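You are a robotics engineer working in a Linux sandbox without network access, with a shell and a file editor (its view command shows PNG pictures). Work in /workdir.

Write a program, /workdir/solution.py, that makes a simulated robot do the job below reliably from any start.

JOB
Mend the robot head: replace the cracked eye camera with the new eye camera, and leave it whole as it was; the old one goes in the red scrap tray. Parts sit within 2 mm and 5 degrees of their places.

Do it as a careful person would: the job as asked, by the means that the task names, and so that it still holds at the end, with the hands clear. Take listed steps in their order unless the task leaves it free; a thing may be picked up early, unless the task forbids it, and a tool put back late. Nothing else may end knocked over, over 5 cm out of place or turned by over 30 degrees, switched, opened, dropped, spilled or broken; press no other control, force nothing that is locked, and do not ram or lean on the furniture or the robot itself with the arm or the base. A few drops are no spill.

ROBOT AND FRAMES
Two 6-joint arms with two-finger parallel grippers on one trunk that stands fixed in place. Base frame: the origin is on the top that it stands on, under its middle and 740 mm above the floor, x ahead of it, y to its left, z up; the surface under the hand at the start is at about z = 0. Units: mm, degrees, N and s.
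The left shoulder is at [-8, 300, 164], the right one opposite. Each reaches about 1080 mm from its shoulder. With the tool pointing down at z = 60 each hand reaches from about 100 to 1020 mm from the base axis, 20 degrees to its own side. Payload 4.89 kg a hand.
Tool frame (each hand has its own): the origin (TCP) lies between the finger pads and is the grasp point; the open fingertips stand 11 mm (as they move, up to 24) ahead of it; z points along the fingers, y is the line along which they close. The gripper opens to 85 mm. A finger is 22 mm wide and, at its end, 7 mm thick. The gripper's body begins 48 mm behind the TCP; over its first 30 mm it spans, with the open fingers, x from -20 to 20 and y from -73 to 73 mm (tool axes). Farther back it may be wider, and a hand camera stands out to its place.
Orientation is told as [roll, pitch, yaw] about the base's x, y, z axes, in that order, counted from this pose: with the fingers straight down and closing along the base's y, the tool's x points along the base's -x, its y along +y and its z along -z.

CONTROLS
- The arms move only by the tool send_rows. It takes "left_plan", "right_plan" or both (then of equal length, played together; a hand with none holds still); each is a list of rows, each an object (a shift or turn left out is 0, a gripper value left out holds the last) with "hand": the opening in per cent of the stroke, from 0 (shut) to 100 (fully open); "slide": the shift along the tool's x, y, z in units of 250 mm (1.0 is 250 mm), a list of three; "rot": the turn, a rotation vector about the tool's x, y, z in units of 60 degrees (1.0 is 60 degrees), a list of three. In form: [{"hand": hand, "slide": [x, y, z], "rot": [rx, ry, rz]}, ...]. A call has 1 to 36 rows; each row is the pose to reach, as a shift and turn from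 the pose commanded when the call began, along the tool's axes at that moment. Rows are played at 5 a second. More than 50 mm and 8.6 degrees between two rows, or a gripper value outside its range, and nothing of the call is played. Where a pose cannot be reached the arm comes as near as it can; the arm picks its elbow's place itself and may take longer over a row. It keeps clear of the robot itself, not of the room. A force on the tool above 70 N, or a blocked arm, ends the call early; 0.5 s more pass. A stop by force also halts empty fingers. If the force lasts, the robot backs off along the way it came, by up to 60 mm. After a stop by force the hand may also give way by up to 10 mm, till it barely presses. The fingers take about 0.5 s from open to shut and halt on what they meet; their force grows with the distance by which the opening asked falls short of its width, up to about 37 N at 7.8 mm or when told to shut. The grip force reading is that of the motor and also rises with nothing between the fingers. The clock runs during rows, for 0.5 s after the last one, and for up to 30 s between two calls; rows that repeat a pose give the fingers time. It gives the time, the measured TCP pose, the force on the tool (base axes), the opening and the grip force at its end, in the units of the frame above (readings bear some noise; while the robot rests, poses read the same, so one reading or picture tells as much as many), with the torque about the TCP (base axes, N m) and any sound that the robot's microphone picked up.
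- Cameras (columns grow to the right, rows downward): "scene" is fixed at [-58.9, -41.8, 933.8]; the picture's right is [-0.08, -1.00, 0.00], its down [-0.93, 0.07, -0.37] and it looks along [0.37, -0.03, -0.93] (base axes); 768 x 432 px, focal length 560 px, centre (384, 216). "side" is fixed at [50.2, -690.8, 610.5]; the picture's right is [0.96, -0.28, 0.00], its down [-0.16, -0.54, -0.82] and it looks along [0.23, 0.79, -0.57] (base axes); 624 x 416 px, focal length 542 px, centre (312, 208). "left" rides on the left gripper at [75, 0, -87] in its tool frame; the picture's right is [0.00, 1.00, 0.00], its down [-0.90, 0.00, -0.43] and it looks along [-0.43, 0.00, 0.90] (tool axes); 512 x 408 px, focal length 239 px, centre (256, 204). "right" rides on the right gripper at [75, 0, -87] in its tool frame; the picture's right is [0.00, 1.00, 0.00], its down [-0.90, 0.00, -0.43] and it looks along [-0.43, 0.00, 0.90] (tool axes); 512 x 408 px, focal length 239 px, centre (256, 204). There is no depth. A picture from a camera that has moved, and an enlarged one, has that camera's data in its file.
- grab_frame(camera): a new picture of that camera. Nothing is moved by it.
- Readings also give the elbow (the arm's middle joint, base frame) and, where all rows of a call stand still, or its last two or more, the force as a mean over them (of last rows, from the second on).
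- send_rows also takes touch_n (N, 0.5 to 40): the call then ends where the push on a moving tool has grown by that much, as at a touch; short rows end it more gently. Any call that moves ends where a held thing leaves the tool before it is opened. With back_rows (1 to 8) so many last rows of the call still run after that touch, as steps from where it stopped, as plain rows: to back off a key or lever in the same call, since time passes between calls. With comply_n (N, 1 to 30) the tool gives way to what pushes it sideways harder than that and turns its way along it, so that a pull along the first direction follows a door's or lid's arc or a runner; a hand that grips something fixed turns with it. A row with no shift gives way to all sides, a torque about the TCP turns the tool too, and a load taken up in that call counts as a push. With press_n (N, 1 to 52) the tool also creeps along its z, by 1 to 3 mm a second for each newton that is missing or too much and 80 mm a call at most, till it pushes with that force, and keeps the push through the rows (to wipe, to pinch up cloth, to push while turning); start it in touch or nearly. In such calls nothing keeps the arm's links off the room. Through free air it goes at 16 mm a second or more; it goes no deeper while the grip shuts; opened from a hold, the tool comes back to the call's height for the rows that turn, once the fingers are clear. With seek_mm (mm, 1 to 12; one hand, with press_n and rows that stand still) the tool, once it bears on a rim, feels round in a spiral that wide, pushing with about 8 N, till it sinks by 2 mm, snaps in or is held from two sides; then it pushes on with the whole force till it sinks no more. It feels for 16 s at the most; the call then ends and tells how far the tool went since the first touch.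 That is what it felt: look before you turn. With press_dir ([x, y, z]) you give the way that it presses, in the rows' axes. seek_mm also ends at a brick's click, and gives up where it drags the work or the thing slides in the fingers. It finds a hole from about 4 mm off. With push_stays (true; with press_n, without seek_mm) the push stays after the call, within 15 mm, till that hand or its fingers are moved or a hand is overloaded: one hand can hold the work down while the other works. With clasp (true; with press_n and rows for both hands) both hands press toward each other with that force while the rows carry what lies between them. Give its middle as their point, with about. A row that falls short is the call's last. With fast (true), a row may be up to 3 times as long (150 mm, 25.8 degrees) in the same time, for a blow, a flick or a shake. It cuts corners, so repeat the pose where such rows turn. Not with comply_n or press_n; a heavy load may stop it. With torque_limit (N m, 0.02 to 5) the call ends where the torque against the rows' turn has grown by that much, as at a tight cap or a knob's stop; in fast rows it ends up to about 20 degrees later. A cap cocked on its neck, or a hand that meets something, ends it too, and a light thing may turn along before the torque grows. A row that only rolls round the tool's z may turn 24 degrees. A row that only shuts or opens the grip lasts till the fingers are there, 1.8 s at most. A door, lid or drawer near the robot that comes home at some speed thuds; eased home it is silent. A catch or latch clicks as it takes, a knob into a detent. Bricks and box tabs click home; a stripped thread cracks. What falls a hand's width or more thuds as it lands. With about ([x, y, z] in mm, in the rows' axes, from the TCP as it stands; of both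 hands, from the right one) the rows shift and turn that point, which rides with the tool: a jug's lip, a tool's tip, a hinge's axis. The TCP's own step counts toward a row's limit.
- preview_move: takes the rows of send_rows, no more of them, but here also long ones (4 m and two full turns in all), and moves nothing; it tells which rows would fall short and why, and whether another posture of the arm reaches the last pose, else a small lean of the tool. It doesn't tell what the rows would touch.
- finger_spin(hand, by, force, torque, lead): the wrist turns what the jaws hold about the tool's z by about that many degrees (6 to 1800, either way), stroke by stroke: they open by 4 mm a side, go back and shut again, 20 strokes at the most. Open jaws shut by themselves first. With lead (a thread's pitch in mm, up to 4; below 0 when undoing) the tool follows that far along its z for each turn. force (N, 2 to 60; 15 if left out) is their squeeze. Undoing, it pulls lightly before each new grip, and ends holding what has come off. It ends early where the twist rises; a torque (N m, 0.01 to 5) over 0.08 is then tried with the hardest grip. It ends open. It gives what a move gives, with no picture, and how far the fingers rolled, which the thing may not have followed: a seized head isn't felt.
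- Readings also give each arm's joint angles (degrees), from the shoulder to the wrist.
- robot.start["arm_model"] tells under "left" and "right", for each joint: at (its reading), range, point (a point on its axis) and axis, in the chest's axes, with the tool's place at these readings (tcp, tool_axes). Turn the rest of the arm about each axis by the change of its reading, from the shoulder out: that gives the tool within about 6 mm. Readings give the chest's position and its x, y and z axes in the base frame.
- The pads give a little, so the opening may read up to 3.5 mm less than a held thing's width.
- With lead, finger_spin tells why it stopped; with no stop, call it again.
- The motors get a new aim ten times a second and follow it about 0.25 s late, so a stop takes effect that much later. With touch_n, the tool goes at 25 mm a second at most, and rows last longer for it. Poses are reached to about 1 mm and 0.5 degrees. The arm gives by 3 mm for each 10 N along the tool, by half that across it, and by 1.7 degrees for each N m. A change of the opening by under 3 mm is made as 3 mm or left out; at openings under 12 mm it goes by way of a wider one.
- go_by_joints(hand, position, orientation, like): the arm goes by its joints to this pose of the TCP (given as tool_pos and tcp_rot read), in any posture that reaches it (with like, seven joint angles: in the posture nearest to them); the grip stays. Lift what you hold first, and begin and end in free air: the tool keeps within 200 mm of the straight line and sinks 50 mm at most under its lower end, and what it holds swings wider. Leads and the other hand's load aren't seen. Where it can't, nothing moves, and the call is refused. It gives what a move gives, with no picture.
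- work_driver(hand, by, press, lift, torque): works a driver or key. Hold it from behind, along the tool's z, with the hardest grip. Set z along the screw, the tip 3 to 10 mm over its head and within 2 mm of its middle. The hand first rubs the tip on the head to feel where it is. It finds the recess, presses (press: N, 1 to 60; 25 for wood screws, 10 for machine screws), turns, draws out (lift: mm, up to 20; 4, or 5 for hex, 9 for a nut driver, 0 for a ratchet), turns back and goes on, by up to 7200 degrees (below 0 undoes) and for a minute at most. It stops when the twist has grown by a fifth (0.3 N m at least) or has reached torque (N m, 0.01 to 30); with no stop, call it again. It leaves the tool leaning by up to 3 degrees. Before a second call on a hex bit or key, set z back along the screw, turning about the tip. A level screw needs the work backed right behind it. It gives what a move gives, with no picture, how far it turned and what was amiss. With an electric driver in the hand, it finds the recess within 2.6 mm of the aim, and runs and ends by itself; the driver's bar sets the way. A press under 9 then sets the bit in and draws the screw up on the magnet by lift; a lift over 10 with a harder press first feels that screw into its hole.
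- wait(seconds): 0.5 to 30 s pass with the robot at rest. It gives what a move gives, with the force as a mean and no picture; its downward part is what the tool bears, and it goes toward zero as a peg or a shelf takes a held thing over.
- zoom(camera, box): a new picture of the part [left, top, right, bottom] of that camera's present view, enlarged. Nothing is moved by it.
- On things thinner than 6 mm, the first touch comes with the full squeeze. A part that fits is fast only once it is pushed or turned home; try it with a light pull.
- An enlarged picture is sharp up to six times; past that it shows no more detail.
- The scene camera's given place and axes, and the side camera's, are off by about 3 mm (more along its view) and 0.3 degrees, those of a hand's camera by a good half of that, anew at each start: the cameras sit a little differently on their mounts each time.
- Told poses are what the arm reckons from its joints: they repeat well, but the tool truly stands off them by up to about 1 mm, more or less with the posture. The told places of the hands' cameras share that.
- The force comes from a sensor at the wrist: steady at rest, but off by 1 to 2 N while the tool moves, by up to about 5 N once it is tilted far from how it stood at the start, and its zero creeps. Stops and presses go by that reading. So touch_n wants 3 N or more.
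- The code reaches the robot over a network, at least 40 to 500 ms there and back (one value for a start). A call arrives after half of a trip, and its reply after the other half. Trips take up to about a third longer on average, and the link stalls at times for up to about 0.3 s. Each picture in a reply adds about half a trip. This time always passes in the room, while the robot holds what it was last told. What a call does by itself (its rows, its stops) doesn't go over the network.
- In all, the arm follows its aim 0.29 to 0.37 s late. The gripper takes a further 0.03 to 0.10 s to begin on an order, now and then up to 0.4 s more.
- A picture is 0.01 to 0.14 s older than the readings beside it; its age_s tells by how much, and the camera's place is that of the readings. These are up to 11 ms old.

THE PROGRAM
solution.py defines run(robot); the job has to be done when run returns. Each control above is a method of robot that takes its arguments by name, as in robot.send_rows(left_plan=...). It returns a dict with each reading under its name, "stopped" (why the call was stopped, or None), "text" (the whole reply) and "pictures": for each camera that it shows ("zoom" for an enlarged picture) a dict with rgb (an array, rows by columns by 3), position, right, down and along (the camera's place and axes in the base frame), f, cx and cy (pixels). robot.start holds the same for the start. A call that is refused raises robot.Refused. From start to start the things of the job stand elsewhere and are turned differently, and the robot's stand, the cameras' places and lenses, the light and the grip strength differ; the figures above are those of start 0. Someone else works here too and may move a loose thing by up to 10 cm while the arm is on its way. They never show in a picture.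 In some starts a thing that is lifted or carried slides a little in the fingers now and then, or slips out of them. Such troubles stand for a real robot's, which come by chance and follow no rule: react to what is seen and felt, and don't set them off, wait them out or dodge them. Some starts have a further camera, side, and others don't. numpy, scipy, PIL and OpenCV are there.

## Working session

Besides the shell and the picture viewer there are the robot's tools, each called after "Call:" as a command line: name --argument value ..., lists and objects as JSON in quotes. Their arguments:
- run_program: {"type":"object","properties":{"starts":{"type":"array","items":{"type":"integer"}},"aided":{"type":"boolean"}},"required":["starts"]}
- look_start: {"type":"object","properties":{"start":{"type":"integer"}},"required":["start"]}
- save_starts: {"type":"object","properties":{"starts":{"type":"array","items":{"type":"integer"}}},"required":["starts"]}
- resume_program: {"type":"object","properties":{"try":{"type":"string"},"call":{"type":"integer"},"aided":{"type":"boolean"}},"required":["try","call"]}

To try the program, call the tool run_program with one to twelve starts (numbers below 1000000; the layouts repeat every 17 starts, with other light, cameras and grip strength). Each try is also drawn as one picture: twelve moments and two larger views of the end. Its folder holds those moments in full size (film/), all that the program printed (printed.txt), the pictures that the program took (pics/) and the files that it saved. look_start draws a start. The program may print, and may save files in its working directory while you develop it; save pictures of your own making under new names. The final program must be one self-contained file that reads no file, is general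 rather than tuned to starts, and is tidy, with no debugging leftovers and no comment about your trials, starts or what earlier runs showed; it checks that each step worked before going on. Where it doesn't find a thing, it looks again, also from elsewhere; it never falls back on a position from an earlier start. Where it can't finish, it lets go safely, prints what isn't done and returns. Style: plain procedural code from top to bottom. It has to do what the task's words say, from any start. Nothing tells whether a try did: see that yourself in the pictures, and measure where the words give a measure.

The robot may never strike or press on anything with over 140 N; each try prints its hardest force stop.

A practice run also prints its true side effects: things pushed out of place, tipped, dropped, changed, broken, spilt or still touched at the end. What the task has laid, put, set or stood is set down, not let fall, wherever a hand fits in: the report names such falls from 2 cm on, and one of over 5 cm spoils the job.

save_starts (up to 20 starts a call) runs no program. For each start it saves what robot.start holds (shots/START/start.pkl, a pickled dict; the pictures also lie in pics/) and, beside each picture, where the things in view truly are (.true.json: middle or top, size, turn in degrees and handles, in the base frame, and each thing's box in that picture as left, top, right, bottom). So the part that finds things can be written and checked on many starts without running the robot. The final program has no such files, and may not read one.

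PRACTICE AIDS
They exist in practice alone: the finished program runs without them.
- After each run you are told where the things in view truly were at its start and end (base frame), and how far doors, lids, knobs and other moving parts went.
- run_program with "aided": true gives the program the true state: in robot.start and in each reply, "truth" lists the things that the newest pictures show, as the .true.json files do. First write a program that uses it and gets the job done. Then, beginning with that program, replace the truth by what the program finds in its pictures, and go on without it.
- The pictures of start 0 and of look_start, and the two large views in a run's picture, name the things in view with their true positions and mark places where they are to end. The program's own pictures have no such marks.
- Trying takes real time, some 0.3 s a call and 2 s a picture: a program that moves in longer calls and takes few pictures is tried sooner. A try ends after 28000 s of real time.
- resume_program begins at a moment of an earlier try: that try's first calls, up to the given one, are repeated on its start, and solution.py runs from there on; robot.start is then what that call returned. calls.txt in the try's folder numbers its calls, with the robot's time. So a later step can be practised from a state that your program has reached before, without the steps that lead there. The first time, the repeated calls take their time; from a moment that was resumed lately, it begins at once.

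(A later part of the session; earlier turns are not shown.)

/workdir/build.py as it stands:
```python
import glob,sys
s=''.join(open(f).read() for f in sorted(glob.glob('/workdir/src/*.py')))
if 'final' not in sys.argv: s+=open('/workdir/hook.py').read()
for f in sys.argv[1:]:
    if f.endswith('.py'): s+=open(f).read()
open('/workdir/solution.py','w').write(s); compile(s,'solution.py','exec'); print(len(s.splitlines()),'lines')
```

View /workdir/m1.png

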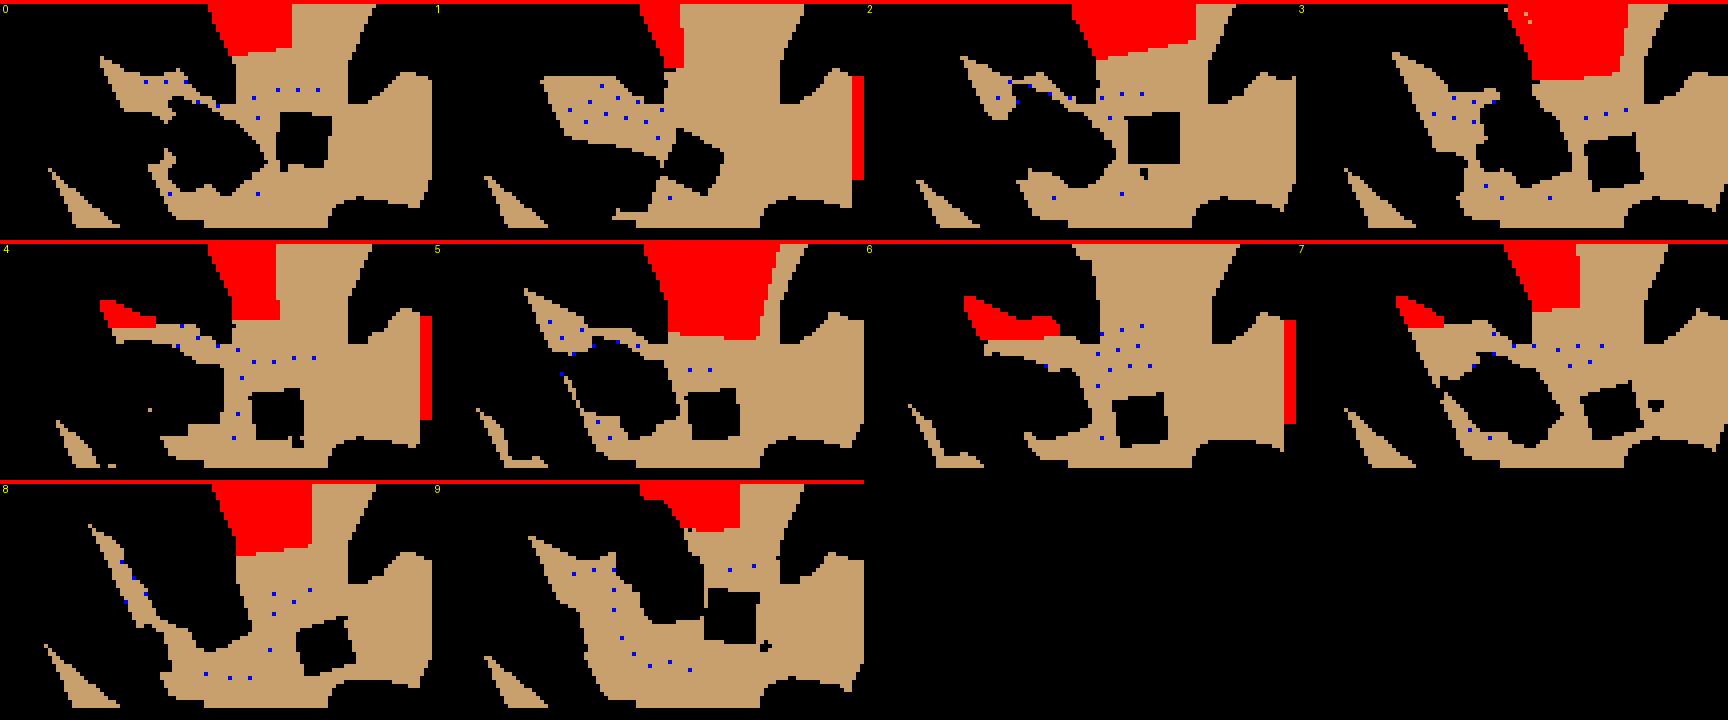

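```bash
cd /workdir && python3 build.py
```

```text
1467 lines
```

Call:
run_program --starts '[7,3]' --aided true

```text
start 7: the program ran to its end; ended at 222 s after 308 calls; force stops 0; side effects: none; picture: runs/012_start7/film.png
truly, at the start (base frame, mm): robot head middle [239.0, -4.0, 56.0], turned -92.0 degrees; skull cap middle [262.0, -4.0, 101.0], turned -92.0 degrees; eye camera middle [229.0, 18.0, 89.0], turned -92.0 degrees; eye camera middle [131.0, -263.0, 13.0], turned -161.0 degrees; pointed ear middle [285.0, 28.0, 127.0], turned -92.0 degrees; pointed ear middle [283.0, -38.0, 127.0], turned -92.0 degrees; cracked eye camera middle [227.0, -24.0, 89.0], turned -92.0 degrees; head scrap top [153.0, 168.0, 4.0], turned -68.0 degrees; head leaflet middle [523.0, -4.0, 133.0], turned -87.0 degrees; spare eye board middle [199.0, -217.0, 14.0], turned -83.0 degrees; red scrap tray middle [153.0, 168.0, 14.0], turned -68.0 degrees; fuse and relay board middle [490.0, -240.0, 614.0], turned -90.0 degrees
truly, at the end (base frame, mm): robot head middle [239.0, -4.0, 56.0], turned -92.0 degrees; skull cap middle [262.0, -4.0, 101.0], turned -92.0 degrees; eye camera middle [229.0, 18.0, 89.0], turned -92.0 degrees; eye camera middle [131.0, -263.0, 13.0], turned -161.0 degrees; pointed ear middle [285.0, 28.0, 127.0], turned -92.0 degrees; pointed ear middle [283.0, -38.0, 127.0], turned -92.0 degrees; cracked eye camera middle [227.0, -24.0, 89.0], turned -92.0 degrees; head scrap top [153.0, 168.0, 4.0], turned -68.0 degrees; spare eye board middle [199.0, -217.0, 14.0], turned -83.0 degrees; red scrap tray middle [153.0, 168.0, 14.0], turned -68.0 degrees; fuse and relay board middle [490.0, -240.0, 614.0], turned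 -90.0 degrees; head leaflet middle [523.0, -4.0, 133.0], turned -87.0 degrees
t72 c164 Trouble: the new eye is not to be seen.
t176 c277 Trouble: the fingers cannot get at the new eye.
t188 c284 Trouble: the fingers cannot get at the new eye.
t196 c290 Trouble: the fingers cannot get at the new eye.
t205 c296 Trouble: the fingers cannot get at the new eye.
t213 c302 Trouble: the fingers cannot get at the new eye.
t222 c308 Trouble: the fingers cannot get at the new eye.
run
    try: _run(_Robot(robot))
         ~~~~^^^^^^^^^^^^^^^
  File "solution.py", line 1405, in run
    keep_trying(make_handy, 'new eye')
    ~~~~~~~~~~~^^^^^^^^^^^^^^^^^^^^^^^
  File "solution.py", line 1395, in keep_trying
    return step(*parts)
  File "solution.py", line 1438, in g
    r = f(*a, **k)
  File "solution.py", line 1336, in make_handy
    if plan_grasp(part, job.places[part], things(part))[4] == READY:
       ~~~~~~~~~~^^^^^^^^^^^^^^^^^^^^^^^^^^^^^^^^^^^^^^
  File "solution.py", line 1438, in g
    r = f(*a, **k)
  File "solution.py", line 1093, in plan_grasp
    raise Mishap(f'the fingers cannot get at the {part}')
<run_path>.Mishap: the fingers cannot get at the new eye

calls 308 views 61 real 425s

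start 3: the program ran to its end; ended at 590 s after 365 calls; force stops 0; side effects: none; picture: runs/012_start3/film.png
truly, at the start (base frame, mm): robot head middle [248.0, -67.0, 56.0], turned -45.0 degrees; skull cap middle [265.0, -51.0, 101.0], turned -45.0 degrees; eye camera middle [226.0, -60.0, 89.0], turned -45.0 degrees; eye camera middle [203.0, -220.0, 15.0], turned -163.0 degrees; pointed ear middle [257.0, -12.0, 127.0], turned -45.0 degrees; pointed ear middle [304.0, -58.0, 127.0], turned -45.0 degrees; cracked eye camera middle [256.0, -89.0, 89.0], turned -45.0 degrees; head scrap top [244.0, 135.0, 4.0], turned -94.0 degrees; red scrap tray middle [244.0, 135.0, 14.0], turned -94.0 degrees; spare eye board middle [283.0, -244.0, 14.0], turned -89.0 degrees; head leaflet middle [587.0, -121.0, 133.0], turned -78.0 degrees
truly, at the end (base frame, mm): robot head middle [248.0, -67.0, 56.0], turned -45.0 degrees; skull cap middle [265.0, -51.0, 101.0], turned -45.0 degrees; eye camera middle [226.0, -60.0, 89.0], turned -45.0 degrees; eye camera middle [255.0, -90.0, 89.0], turned -45.0 degrees; pointed ear middle [257.0, -12.0, 127.0], turned -45.0 degrees; pointed ear middle [304.0, -58.0, 127.0], turned -44.0 degrees; cracked eye camera middle [238.0, 127.0, 16.0], turned -40.0 degrees; head scrap top [244.0, 135.0, 4.0], turned -94.0 degrees; spare eye board middle [283.0, -244.0, 14.0], turned -89.0 degrees; head leaflet middle [587.0, -121.0, 133.0], turned -78.0 degrees; red scrap tray middle [244.0, 135.0, 14.0], turned -94.0 degrees
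t403 c247 Trouble: the cap slipped out of the fingers.
t457 c286 Trouble: the cap did not go home.
t590 c365 The head is mended.
calls 365 views 74 real 900s
```

```bash
cd /workdir && grep -v '   play' runs/012_start7/log.txt | cut -c1-230 | awk '!/preview/ || c++<6' | head -90
```

```text
[4 c2] > survey
[10 c8]   fit head views [0, 1, 2] q 0.82 -> 261.1 -3.9 3.2 0.2 0.1 -91.9 moved 3.3 0.7
[10 c8]   fit tray views [0, 1, 2] q 0.76 -> 152.1 167.4 2.2 -0.0 0.7 112.0 moved 5.8 173.3
[10 c8]   fit board views [0, 1, 2] q 0.84 -> 198.0 -216.5 3.0 0.5 0.2 -83.2 moved 3.1 0.5
[23 c20]   calib 261.0 -4.3 3.2 -0.0 0.0 -91.8 offset -1.2 0.5 0.3 0.0 0.2 -0.1 0.91
[23 c20]   fit tray views [0, 1, 2] q 0.76 -> 152.4 166.6 2.0 -0.1 1.2 112.3 moved 0.9 0.5
[23 c20]   fit board views [0, 1, 2] q 0.85 -> 198.9 -217.0 2.8 0.8 0.2 -83.1 moved 1.1 0.4
[23 c20] > locate new eye
[23 c20]   stray ['133.5 -261.1 18.0', '106.4 199.7 18.0']
[23 c20] > examine new eye
[26 c24]    preview: right hand would fall short: row 3, 4, 5, 6, 7, 8, 9, 10, 11, 12 (row 3: the arm would meet the robot's body; short by 2.0 mm and 4.0 degrees; no clear posture reaches the last pose from here; it does
[26 c25]    preview: right hand would fall short: row 3, 4, 5, 6, 7, 8, 9, 10, 11, 12, 13, 14 (row 3: the arm would meet the robot's body; short by 1.0 mm and 4.0 degrees; no clear posture reaches the last pose from here;
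[26 c26]    preview: right hand would fall short: row 3, 4, 5, 6, 7, 8, 9, 10, 11, 12, 13, 14, 15, 16, 17, 18 (row 3: the arm would meet the robot's body; short by 1.0 mm and 3.0 degrees; no clear posture reaches the last
[26 c27]    preview: right hand would fall short: row 3, 4, 5, 6, 7, 8, 9, 10, 11, 12, 13, 14, 15, 16, 17, 18, 19 (row 3: the arm would meet the robot's body; short by 1.0 mm and 3.0 degrees; no clear posture reaches the 
[26 c28]    preview: right hand would fall short: row 3, 4, 5, 6, 7, 8, 9, 10 (row 3: the arm would meet the robot's body; short by 2.0 mm and 4.0 degrees; no clear posture reaches the last pose from here; it does with th
[26 c29]    preview: right hand would fall short: row 3, 4, 5, 6, 7, 8, 9, 10, 11, 12, 13, 14, 15, 16, 17, 18, 19, 20, 21 (row 3: the arm would meet the robot's body; short by 1.0 mm and 3.0 degrees; no clear posture reac
[26 c39] > examine new eye
[26 c63] > survey
[42 c70]   fit head views [8, 9, 10] q 0.80 -> 261.3 -4.3 3.2 -0.0 0.1 -91.9 moved 0.3 0.1
[42 c70]   fit tray views [8, 9, 10] q 0.76 -> 152.2 166.7 1.8 -0.1 1.3 112.2 moved 0.3 0.1
[42 c70]   fit board views [8, 9, 10] q 0.87 -> 198.8 -216.9 3.0 1.0 -0.0 -83.1 moved 0.2 0.2
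[59 c83]   fit head views [8, 9, 10, 11, 12, 13, 14] q 0.83 -> 261.3 -4.4 3.3 0.0 0.0 -91.9 moved 0.1 0.1
[59 c83]   fit tray views [8, 9, 10, 11, 12, 13, 14] q 0.77 -> 152.3 166.7 3.0 -0.6 0.7 112.2 moved 1.2 0.7
[59 c83]   fit board views [8, 9, 10, 11, 12, 13, 14] q 0.85 -> 198.7 -217.0 3.0 0.6 -0.0 -83.1 moved 0.3 0.4
[59 c83]   stray ['134.7 -260.9 18.0', '105.6 197.7 18.0', '131.8 295.5 18.0', '523.1 271.7 18.0', '41.7 -287.2 18.0', '87.1 -96.8 18.0']
[59 c83] > examine new eye
[59 c107] > examine new eye
[72 c116]   fit new eye views [15, 16, 17] q -0.48 -> 90.2 -80.7 23.9 74.0 -17.0 176.4 moved 11.4 2.5
[72 c116]   fit new eye views [15, 16, 17] q -0.48 -> 91.4 -80.8 23.8 107.7 -15.3 82.4 moved 1.2 89.3
[72 c116] > examine new eye
[72 c140] > examine new eye
[72 c164] PRINT Trouble: the new eye is not to be seen.
[72 c164] > recover
[81 c165] > survey
[92 c172]   fit head views [18, 19, 20] q 0.79 -> 261.3 -4.4 3.2 -0.0 0.0 -91.9 moved 0.1 0.1
[92 c172]   fit tray views [18, 19, 20] q 0.76 -> 152.6 166.6 1.9 -0.6 1.1 112.4 moved 1.2 0.4
[92 c172]   fit board views [18, 19, 20] q 0.85 -> 198.9 -216.9 3.2 0.8 -0.2 -83.1 moved 0.3 0.3
[92 c172] > survey
[97 c177]   fit head views [21, 22, 23] q 0.81 -> 261.2 -4.3 3.1 -0.0 0.0 -91.9 moved 0.2 0.0
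[97 c177]   fit tray views [21, 22, 23] q 0.77 -> 152.4 166.9 1.1 -0.6 1.3 112.4 moved 0.8 0.2
[97 c177]   fit board views [21, 22, 23] q 0.85 -> 198.9 -216.9 3.0 1.0 -0.2 -83.2 moved 0.2 0.2
[110 c189]   calib 261.1 -4.4 3.1 -0.0 -0.1 -91.6 offset -0.5 0.6 0.1 0.1 0.2 -0.3 0.91
[110 c189]   fit tray views [21, 22, 23] q 0.74 -> 151.5 166.8 0.5 -0.7 1.6 112.7 moved 1.1 0.4
[110 c189]   fit board views [21, 22, 23] q 0.80 -> 199.2 -217.1 3.1 1.1 -0.2 -83.0 moved 0.4 0.2
[110 c189] > locate new eye
[110 c189]   stray ['421.6 23.0 18.0', '133.7 -261.8 18.0']
[110 c189] > examine new eye
[113 c208] > examine new eye
[125 c217]   fit new eye views [29, 30, 31] q 0.56 -> 453.8 8.3 37.1 115.0 47.0 61.7 moved 8.1 16.1
[125 c217]   fit new eye views [29, 30, 31] q 0.66 -> 453.8 8.2 37.7 43.2 20.3 -44.6 moved 0.6 85.7
[125 c217] > survey
[133 c223]   fit head views [32, 33, 34] q 0.75 -> 261.6 -4.0 3.0 -0.0 0.1 -91.4 moved 0.6 0.3
[133 c223]   fit tray views [32, 33, 34] q 0.77 -> 151.7 166.4 1.0 -0.7 1.8 112.6 moved 0.7 0.2
[133 c223]   fit board views [32, 33, 34] q 0.81 -> 199.3 -217.0 3.4 1.0 -0.2 -82.9 moved 0.3 0.1
[148 c235]   fit head views [32, 33, 34, 35, 36, 37, 38] q 0.77 -> 261.2 -4.5 3.1 -0.1 -0.1 -91.6 moved 0.6 0.3
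[148 c235]   fit tray views [32, 33, 34, 35, 36, 37, 38] q 0.78 -> 151.6 166.0 2.3 -1.0 1.1 112.4 moved 1.3 0.8
[148 c235]   fit board views [32, 33, 34, 35, 36, 37, 38] q 0.77 -> 199.1 -217.7 3.1 0.4 -0.0 -83.0 moved 0.7 0.6
[148 c235]   stray ['105.1 197.9 18.0', '420.3 27.9 18.0', '604.9 45.9 18.0', '135.3 -261.7 18.0', '176.3 2.4 18.0', '106.6 -135.2 18.0', '324.9 -4.6 18.0', '523.8 274.4 18.0']
[148 c235] > examine new eye
[152 c258] > examine new eye
[163 c267]   fit new eye views [40, 41, 42] q -0.48 -> 110.3 -136.4 22.8 76.9 -16.2 128.4 moved 10.2 2.1
[163 c267]   fit new eye views [40, 41, 42] q -0.48 -> 111.1 -136.5 22.8 106.7 -12.5 34.5 moved 0.8 90.2
[163 c267] > examine new eye
[176 c277]   fit new eye views [43, 44, 45] q 0.71 -> 205.6 20.5 30.2 45.6 13.6 175.7 moved 9.3 99.6
[176 c277]   fit new eye views [43, 44, 45] q 0.72 -> 205.9 20.0 29.0 43.6 15.3 177.6 moved 1.3 3.6
[176 c277] > make_handy new eye
[176 c277] PRINT Trouble: the fingers cannot get at the new eye.
[176 c277] > recover
[181 c278] > survey
[188 c284]   fit head views [46, 47, 48] q 0.76 -> 261.8 -4.2 3.2 0.1 0.1 -91.3 moved 0.7 0.5
[188 c284]   fit tray views [46, 47, 48] q 0.74 -> 152.3 166.0 2.4 -1.1 1.7 111.9 moved 0.8 0.8
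[188 c284]   fit board views [46, 47, 48] q 0.82 -> 199.2 -217.1 3.5 0.8 0.1 -82.7 moved 0.8 0.5
[188 c284] > make_handy new eye
[188 c284] PRINT Trouble: the fingers cannot get at the new eye.
[188 c284] > recover
[192 c285] > survey
[196 c290]   fit head views [49, 50, 51] q 0.74 -> 262.0 -4.0 2.8 0.1 0.0 -91.3 moved 0.5 0.1
[196 c290]   fit tray views [49, 50, 51] q 0.76 -> 151.8 166.4 0.8 -1.3 1.9 111.9 moved 1.8 0.3
[196 c290]   fit board views [49, 50, 51] q 0.81 -> 199.2 -217.1 3.2 0.9 -0.2 -82.8 moved 0.4 0.3
[196 c290] > make_handy new eye
[196 c290] PRINT Trouble: the fingers cannot get at the new eye.
[196 c290] > recover
[200 c291] > survey
[205 c296]   fit head views [52, 53, 54] q 0.76 -> 261.9 -4.1 2.9 0.0 0.0 -91.4 moved 0.1 0.1
[205 c296]   fit tray views [52, 53, 54] q 0.75 -> 152.1 166.6 0.0 -1.5 2.1 111.7 moved 0.8 0.3
[205 c296]   fit board views [52, 53, 54] q 0.80 -> 199.4 -217.1 3.2 1.0 -0.2 -82.8 moved 0.2 0.2
[205 c296] > make_handy new eye
[205 c296] PRINT Trouble: the fingers cannot get at the new eye.
[205 c296] > recover
[209 c297] > survey
```

View /workdir/runs/012_start3/film.png

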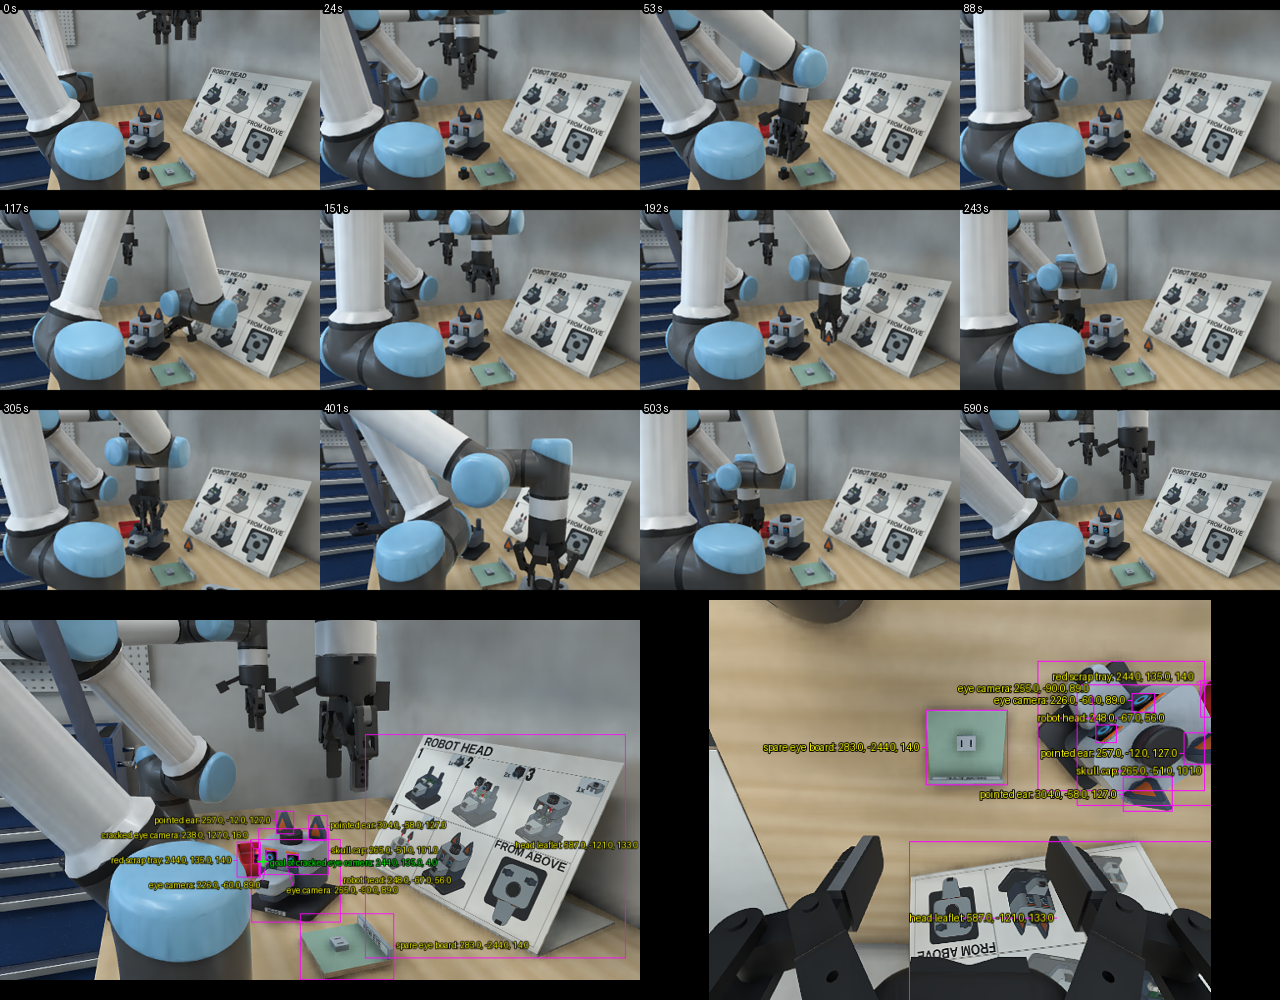

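```bash
cd /workdir && grep -v '   play' runs/012_start3/log.txt | cut -c1-170 | awk '!/preview/ || c++<3'
```

```text
[5 c2] > survey
[12 c8]   fit head views [0, 1, 2] q 0.80 -> 265.3 -48.2 0.7 0.1 -0.2 -45.0 moved 0.8 0.2
[12 c8]   fit tray views [0, 1, 2] q 0.72 -> 245.3 137.1 -1.6 0.2 -0.1 -94.8 moved 2.3 0.9
[12 c8]   fit board views [0, 1, 2] q 0.79 -> 283.3 -241.1 0.1 0.1 0.0 -89.4 moved 1.4 0.9
[27 c20]   calib 264.7 -50.3 0.7 0.1 -0.0 -44.6 offset -2.6 0.5 0.2 0.2 0.1 -0.3 0.93
[27 c20]   fit tray views [0, 1, 2] q 0.73 -> 244.1 133.9 -1.4 0.3 -0.3 -94.7 moved 3.4 0.3
[27 c20]   fit board views [0, 1, 2] q 0.82 -> 283.0 -243.6 0.1 0.0 0.1 -89.2 moved 2.5 0.2
[27 c20] > locate new eye
[27 c20]   stray ['203.0 -224.1 18.0']
[27 c20] > examine new eye
[39 c29]   fit new eye views [7, 8, 9] q 0.83 -> 203.5 -223.7 9.3 -90.1 -0.0 -162.5 moved 0.9 2.8
[39 c29]   fit new eye views [7, 8, 9] q 0.83 -> 203.5 -223.7 9.3 -90.1 -0.0 -162.5 moved 0.0 0.0
[39 c29] > make_handy new eye
[39 c30]    preview: right hand would fall short: row 16 (row 16: the arm would meet the robot's body; short by 5.0 mm and 0.0 degrees; no clear posture reaches the last 
[39 c31]    preview: right hand would fall short: row 13 (row 13: the arm would meet the robot's body; short by 5.0 mm and 0.0 degrees; no clear posture reaches the last 
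[39 c32]    preview: right hand would fall short: row 5 (row 5: the arm would meet the robot's body; short by 6.0 mm and 0.0 degrees; no clear posture reaches the last po
[39 c33]   grasp new eye use 2 width 31 gap 42 in part -3.3 -18.7 -4.0 -90.0 0.0 170.0 lean 10
[39 c33] > pick_up new eye
[39 c37]   grasp new eye use 2 width 31 gap 42 in part -3.3 -18.7 -4.0 -90.0 0.0 170.0 lean 10
[53 c41]   fit new eye views [10] q 0.89 -> 203.6 -223.6 9.2 -90.0 -0.3 -162.7 moved 0.1 0.4
[62 c46]   fit new eye views [11] q 0.96 -> 203.3 -223.9 34.6 -89.9 -0.0 -162.5 moved 0.3 0.3
[62 c46]   grip -3.6 -18.6 -4.0 -90.0 -0.1 169.7
[62 c46] > set_down
[76 c52]   fit new eye views [13] q 0.95 -> 366.2 31.1 33.5 -90.7 0.2 -160.1 moved 0.7 0.7
[76 c52]   grip -3.6 -19.2 -4.2 -90.7 -0.1 169.7
[85 c56] > examine new eye
[96 c66]   fit new eye views [14, 15, 16] q 0.93 -> 366.0 30.5 9.3 -89.4 -0.1 -160.3 moved 1.2 2.6
[96 c66]   fit new eye views [14, 15, 16] q 0.93 -> 366.0 30.5 9.3 -89.4 -0.1 -160.3 moved 0.0 0.0
[96 c68]   grasp new eye use 1 width 24 gap 35 in part -0.0 -18.1 12.4 0.0 45.0 -90.0 lean 44
[96 c68] > pick_up new eye
[96 c70]   grasp new eye use 1 width 24 gap 35 in part -0.0 -18.1 12.4 0.0 45.0 -90.0 lean 44
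[110 c73]   fit new eye views [17] q 0.92 -> 366.0 30.1 9.5 -89.0 0.1 -160.0 moved 0.5 0.6
[119 c78]   fit new eye views [18] q 0.93 -> 365.3 29.3 34.8 -89.5 0.1 -159.8 moved 1.2 0.5
[119 c78]   grip 0.0 -17.8 11.2 -0.0 45.5 -89.9
[119 c78] > set_down
[133 c84]   fit new eye views [20] q 0.90 -> 367.5 29.0 43.9 0.1 0.1 -160.0 moved 0.3 0.2
[133 c84]   grip 0.1 -17.9 11.5 0.0 45.3 -89.8
[142 c88] > examine new eye
[155 c98]   fit new eye views [21, 22, 23] q 0.66 -> 362.3 41.4 18.9 147.2 -0.5 19.7 moved 3.5 16.3
[155 c98]   fit new eye views [21, 22, 23] q 0.87 -> 362.3 41.4 18.8 32.3 0.4 -160.3 moved 0.1 179.9
[155 c99]   grasp new eye use 0 width 24 gap 35 in part 0.0 0.0 15.1 0.0 0.0 90.0 lean 32
[155 c99] > pull_out left ear
[155 c100]   grasp left ear use 0 width 30 gap 41 in part 0.0 0.0 25.1 0.0 0.0 90.0 lean 0
[162 c102]   fit head views [24] q 0.90 -> 264.7 -50.7 0.6 0.1 -0.1 -44.6 moved 0.4 0.0
[165 c104]   fit head views [25] q 0.88 -> 264.7 -50.6 0.7 -0.0 -0.0 -44.5 moved 0.1 0.1
[181 c115] > set_down
[192 c121]   fit left ear views [27] q 0.93 -> 394.0 -114.5 36.5 0.4 0.3 -40.1 moved 0.6 0.4
[192 c121]   grip 0.1 0.2 25.7 0.0 0.4 90.2
[201 c125] > pull_out right ear
[201 c126]   grasp right ear use 0 width 30 gap 41 in part 0.0 0.0 25.1 0.0 0.0 90.0 lean 0
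[206 c129]   fit head views [28] q 0.83 -> 264.8 -50.3 0.6 -0.0 -0.0 -44.6 moved 0.4 0.1
[209 c131]   fit head views [29] q 0.84 -> 264.9 -50.7 0.6 -0.1 -0.1 -44.7 moved 0.5 0.1
[225 c142] > set_down
[237 c148]   fit left ear views [31] q 0.94 -> 145.8 4.9 37.4 0.6 0.1 -139.6 moved 0.6 0.6
[237 c148]   grip -0.0 -0.4 25.1 -0.2 0.5 89.8
[246 c152] > pull_out cap
[246 c153]   grasp cap use 0 width 40 gap 51 in part 0.0 -12.0 63.5 0.0 0.0 90.0 lean 0
[252 c156]   fit head views [32] q 0.89 -> 264.4 -50.5 0.6 -0.0 -0.1 -44.6 moved 0.5 0.1
[254 c158]   fit head views [33] q 0.87 -> 264.6 -50.2 0.3 0.0 -0.1 -44.7 moved 0.4 0.0
[264 c162] > set_down
[275 c168]   fit cap views [35] q 0.76 -> 332.3 -427.1 23.7 -4.9 0.2 -40.8 moved 3.7 4.6
[275 c168]   grip 0.0 -13.8 64.0 -0.1 -4.6 90.5
[284 c172] > tell_eyes_apart
[288 c175]   fit head views [36] q 0.88 -> 264.4 -50.3 0.5 -0.0 -0.1 -44.7 moved 0.4 0.1
[288 c176] > pull_out cracked eye
[288 c177]   grasp cracked eye use 0 width 24 gap 29.5 in part 0.0 0.0 15.1 0.0 0.0 90.0 lean 0
[291 c179]   fit head views [38] q 0.85 -> 264.6 -50.5 0.4 0.0 -0.1 -44.7 moved 0.3 0.1
[294 c181]   fit head views [39] q 0.86 -> 264.4 -50.4 0.3 0.1 -0.1 -44.7 moved 0.3 0.1
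[310 c192] > set_down
[320 c198]   fit cracked eye views [41] q 0.75 -> 248.8 139.9 46.1 1.5 -0.1 -40.1 moved 1.7 1.5
[320 c198]   fit cracked eye views [41] q 0.77 -> 248.5 139.6 46.2 -4.2 -0.1 -40.1 moved 5.2 24.2
[320 c198]   grip 0.1 -2.0 15.8 0.0 -4.2 89.9
[330 c202] > make_handy new eye
[330 c203]   grasp new eye use 0 width 24 gap 35 in part 0.0 0.0 15.1 0.0 0.0 90.0 lean 32
[330 c203] > pick_up new eye
[330 c204]   grasp new eye use 0 width 24 gap 35 in part 0.0 0.0 15.1 0.0 0.0 90.0 lean 32
[342 c209]   fit new eye views [42] q 0.85 -> 362.5 41.3 18.9 33.5 -0.1 -160.0 moved 0.2 1.3
[351 c214]   fit new eye views [43] q 0.91 -> 362.3 40.7 43.6 34.0 -0.1 -159.8 moved 0.9 0.7
[351 c214]   grip 0.1 -0.4 15.8 0.1 0.7 89.9
[351 c214] > put_in new eye
[360 c218]   fit head views [44] q 0.87 -> 264.8 -50.3 0.4 0.1 -0.1 -44.7 moved 0.4 0.0
[360 c219]   fit new eye views [45] q 0.95 -> 266.2 -77.2 145.8 -0.2 -0.2 -44.4 moved 0.2 0.3
[360 c219]   grip 0.2 -0.3 15.6 0.2 0.4 89.8
[363 c221]   fit head views [46] q 0.85 -> 264.4 -50.4 0.5 0.0 -0.0 -44.6 moved 0.5 0.1
[363 c222]   fit new eye views [47] q 0.94 -> 259.8 -85.1 123.4 0.1 -0.0 -44.4 moved 0.2 0.1
[363 c222]   grip 0.2 -0.4 15.8 0.2 0.3 89.8
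[386 c236] > make_handy cap
[386 c237]   grasp cap use 0 width 40 gap 51 in part 0.0 -12.0 63.5 0.0 0.0 90.0 lean 0
[386 c237] > pick_up cap
[386 c238]   grasp cap use 0 width 40 gap 51 in part 0.0 -12.0 63.5 0.0 0.0 90.0 lean 0
[392 c241]   fit cap views [48] q 0.87 -> 335.4 -424.1 0.3 0.0 -0.0 -39.8 moved 0.2 0.1
[401 c246]   fit cap views [49] q 0.83 -> 335.0 -424.1 24.4 -0.0 -0.1 -39.8 moved 0.7 0.3
[401 c246]   grip 0.1 -11.5 64.2 -0.0 0.3 90.0
[401 c246] > put_in cap
[403 c247] PRINT Trouble: the cap slipped out of the fingers.
[403 c247] > recover
[406 c249] > survey
[414 c255]   fit head views [50, 51, 52] q 0.81 -> 264.5 -50.4 1.0 -0.1 -0.0 -44.6 moved 0.5 0.1
[414 c255]   fit tray views [50, 51, 52] q 0.72 -> 243.7 134.1 -1.5 0.3 -0.3 -94.3 moved 0.4 0.4
[414 c255]   fit board views [50, 51, 52] q 0.84 -> 283.0 -243.5 0.6 0.1 0.1 -89.3 moved 0.5 0.1
[414 c255]   fit cap views [50, 51, 52] q 0.82 -> 253.2 -495.0 0.4 0.0 -0.0 -5.7 moved 434.7 27.1
[414 c255] > make_handy cap
[414 c262]   grasp cap use 0 width 40 gap 51 in part 1.4 -9.6 65.7 0.0 10.0 60.0 lean 10
[414 c262] > pick_up cap
[414 c269]   grasp cap use 0 width 40 gap 51 in part 1.4 -9.6 65.7 0.0 10.0 60.0 lean 10
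[428 c272]   fit cap views [53] q 0.94 -> 252.0 -494.9 0.3 0.1 0.2 -5.7 moved 1.2 0.2
[436 c277]   fit cap views [54] q 0.88 -> 252.1 -494.6 24.7 -0.0 0.0 -5.7 moved 0.7 0.1
[436 c277]   grip 1.5 -9.5 66.4 0.1 10.0 60.0
[436 c277] > put_in cap
[443 c280]   fit head views [55] q 0.83 -> 264.7 -50.4 0.7 -0.1 0.1 -44.7 moved 0.3 0.1
[443 c281]   fit cap views [56] q 0.88 -> 286.3 -25.7 125.7 -3.0 1.9 -41.8 moved 3.5 4.6
[443 c281]   grip 0.8 -11.0 67.7 0.1 6.3 57.3
[457 c286] PRINT Trouble: the cap did not go home.
[457 c286] > recover
[458 c287] > survey
[469 c294]   fit head views [57, 58, 59] q 0.64 -> 264.9 -50.0 0.9 0.1 -0.1 -44.6 moved 0.5 0.2
[469 c294]   fit tray views [57, 58, 59] q 0.67 -> 243.7 133.8 -1.0 0.3 -0.4 -94.4 moved 0.6 0.2
[469 c294]   fit board views [57, 58, 59] q 0.81 -> 283.6 -243.6 -0.2 0.3 0.2 -89.2 moved 1.0 0.3
[469 c294] > put_in cap
[474 c297]   fit head views [60] q 0.87 -> 264.9 -50.4 0.7 0.1 0.1 -44.7 moved 0.4 0.1
[474 c298]   fit cap views [61] q 0.88 -> 289.5 -25.2 127.9 0.1 0.0 -44.4 moved 0.1 0.1
[474 c298]   grip 0.8 -10.9 67.6 0.1 6.3 57.2
[490 c304] > make_handy right ear
[490 c305]   grasp right ear use 0 width 30 gap 41 in part 0.0 0.0 25.1 0.0 0.0 90.0 lean 0
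[490 c305] > pick_up right ear
[490 c306]   grasp right ear use 0 width 30 gap 41 in part 0.0 0.0 25.1 0.0 0.0 90.0 lean 0
[498 c309]   fit left ear views [62] q 0.91 -> 144.7 5.4 12.4 0.5 0.2 -140.6 moved 0.6 0.7
[507 c314]   fit left ear views [63] q 0.95 -> 144.5 4.8 36.7 0.8 -0.3 -140.2 moved 1.4 0.6
[507 c314]   grip 0.2 -1.0 25.9 0.4 0.4 89.7
[507 c314] > put_in right ear
[514 c317]   fit head views [64] q 0.91 -> 264.6 -50.0 0.8 -0.1 0.1 -44.4 moved 0.4 0.3
[514 c318]   fit left ear views [65] q 0.94 -> 264.0 -4.4 157.8 -0.1 -0.3 -44.6 moved 0.1 0.6
[514 c318]   grip 0.4 -1.1 25.9 0.9 0.1 89.8
[516 c320]   fit head views [66] q 0.91 -> 264.8 -50.4 0.7 -0.1 0.1 -44.5 moved 0.5 0.0
[516 c321]   fit left ear views [67] q 0.94 -> 256.8 -11.3 147.3 0.1 0.2 -44.7 moved 0.1 0.1
[516 c321]   grip 0.4 -1.1 26.0 1.0 0.1 89.9
[538 c333] > make_handy left ear
[538 c334]   grasp left ear use 0 width 30 gap 41 in part 0.0 0.0 25.1 0.0 0.0 90.0 lean 0
[538 c334] > pick_up left ear
[538 c335]   grasp left ear use 0 width 30 gap 41 in part 0.0 0.0 25.1 0.0 0.0 90.0 lean 0
[548 c339]   fit left ear views [68] q 0.87 -> 394.0 -115.0 12.4 0.3 -0.3 -40.0 moved 0.6 0.7
[556 c344]   fit left ear views [69] q 0.94 -> 394.4 -114.0 37.4 0.5 0.9 -40.2 moved 0.7 1.2
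[556 c344]   grip -0.4 -0.6 24.9 -1.2 0.1 90.1
[556 c344] > put_in left ear
[561 c347]   fit head views [70] q 0.91 -> 264.9 -50.4 0.4 0.1 0.0 -44.3 moved 0.2 0.3
[561 c348]   fit left ear views [71] q 0.94 -> 310.4 -50.5 179.0 -0.2 0.3 -44.2 moved 0.2 0.3
[561 c348]   grip -0.5 -0.7 25.0 -1.4 -0.0 90.1
[565 c350]   fit head views [72] q 0.90 -> 264.7 -50.4 0.5 0.0 0.1 -44.4 moved 0.2 0.1
[565 c351]   fit left ear views [73] q 0.94 -> 303.6 -58.4 146.3 -0.0 -0.0 -44.2 moved 0.0 0.1
[565 c351]   grip -0.5 -0.7 25.1 -1.5 -0.1 90.2
[590 c365] PRINT The head is mended.
```

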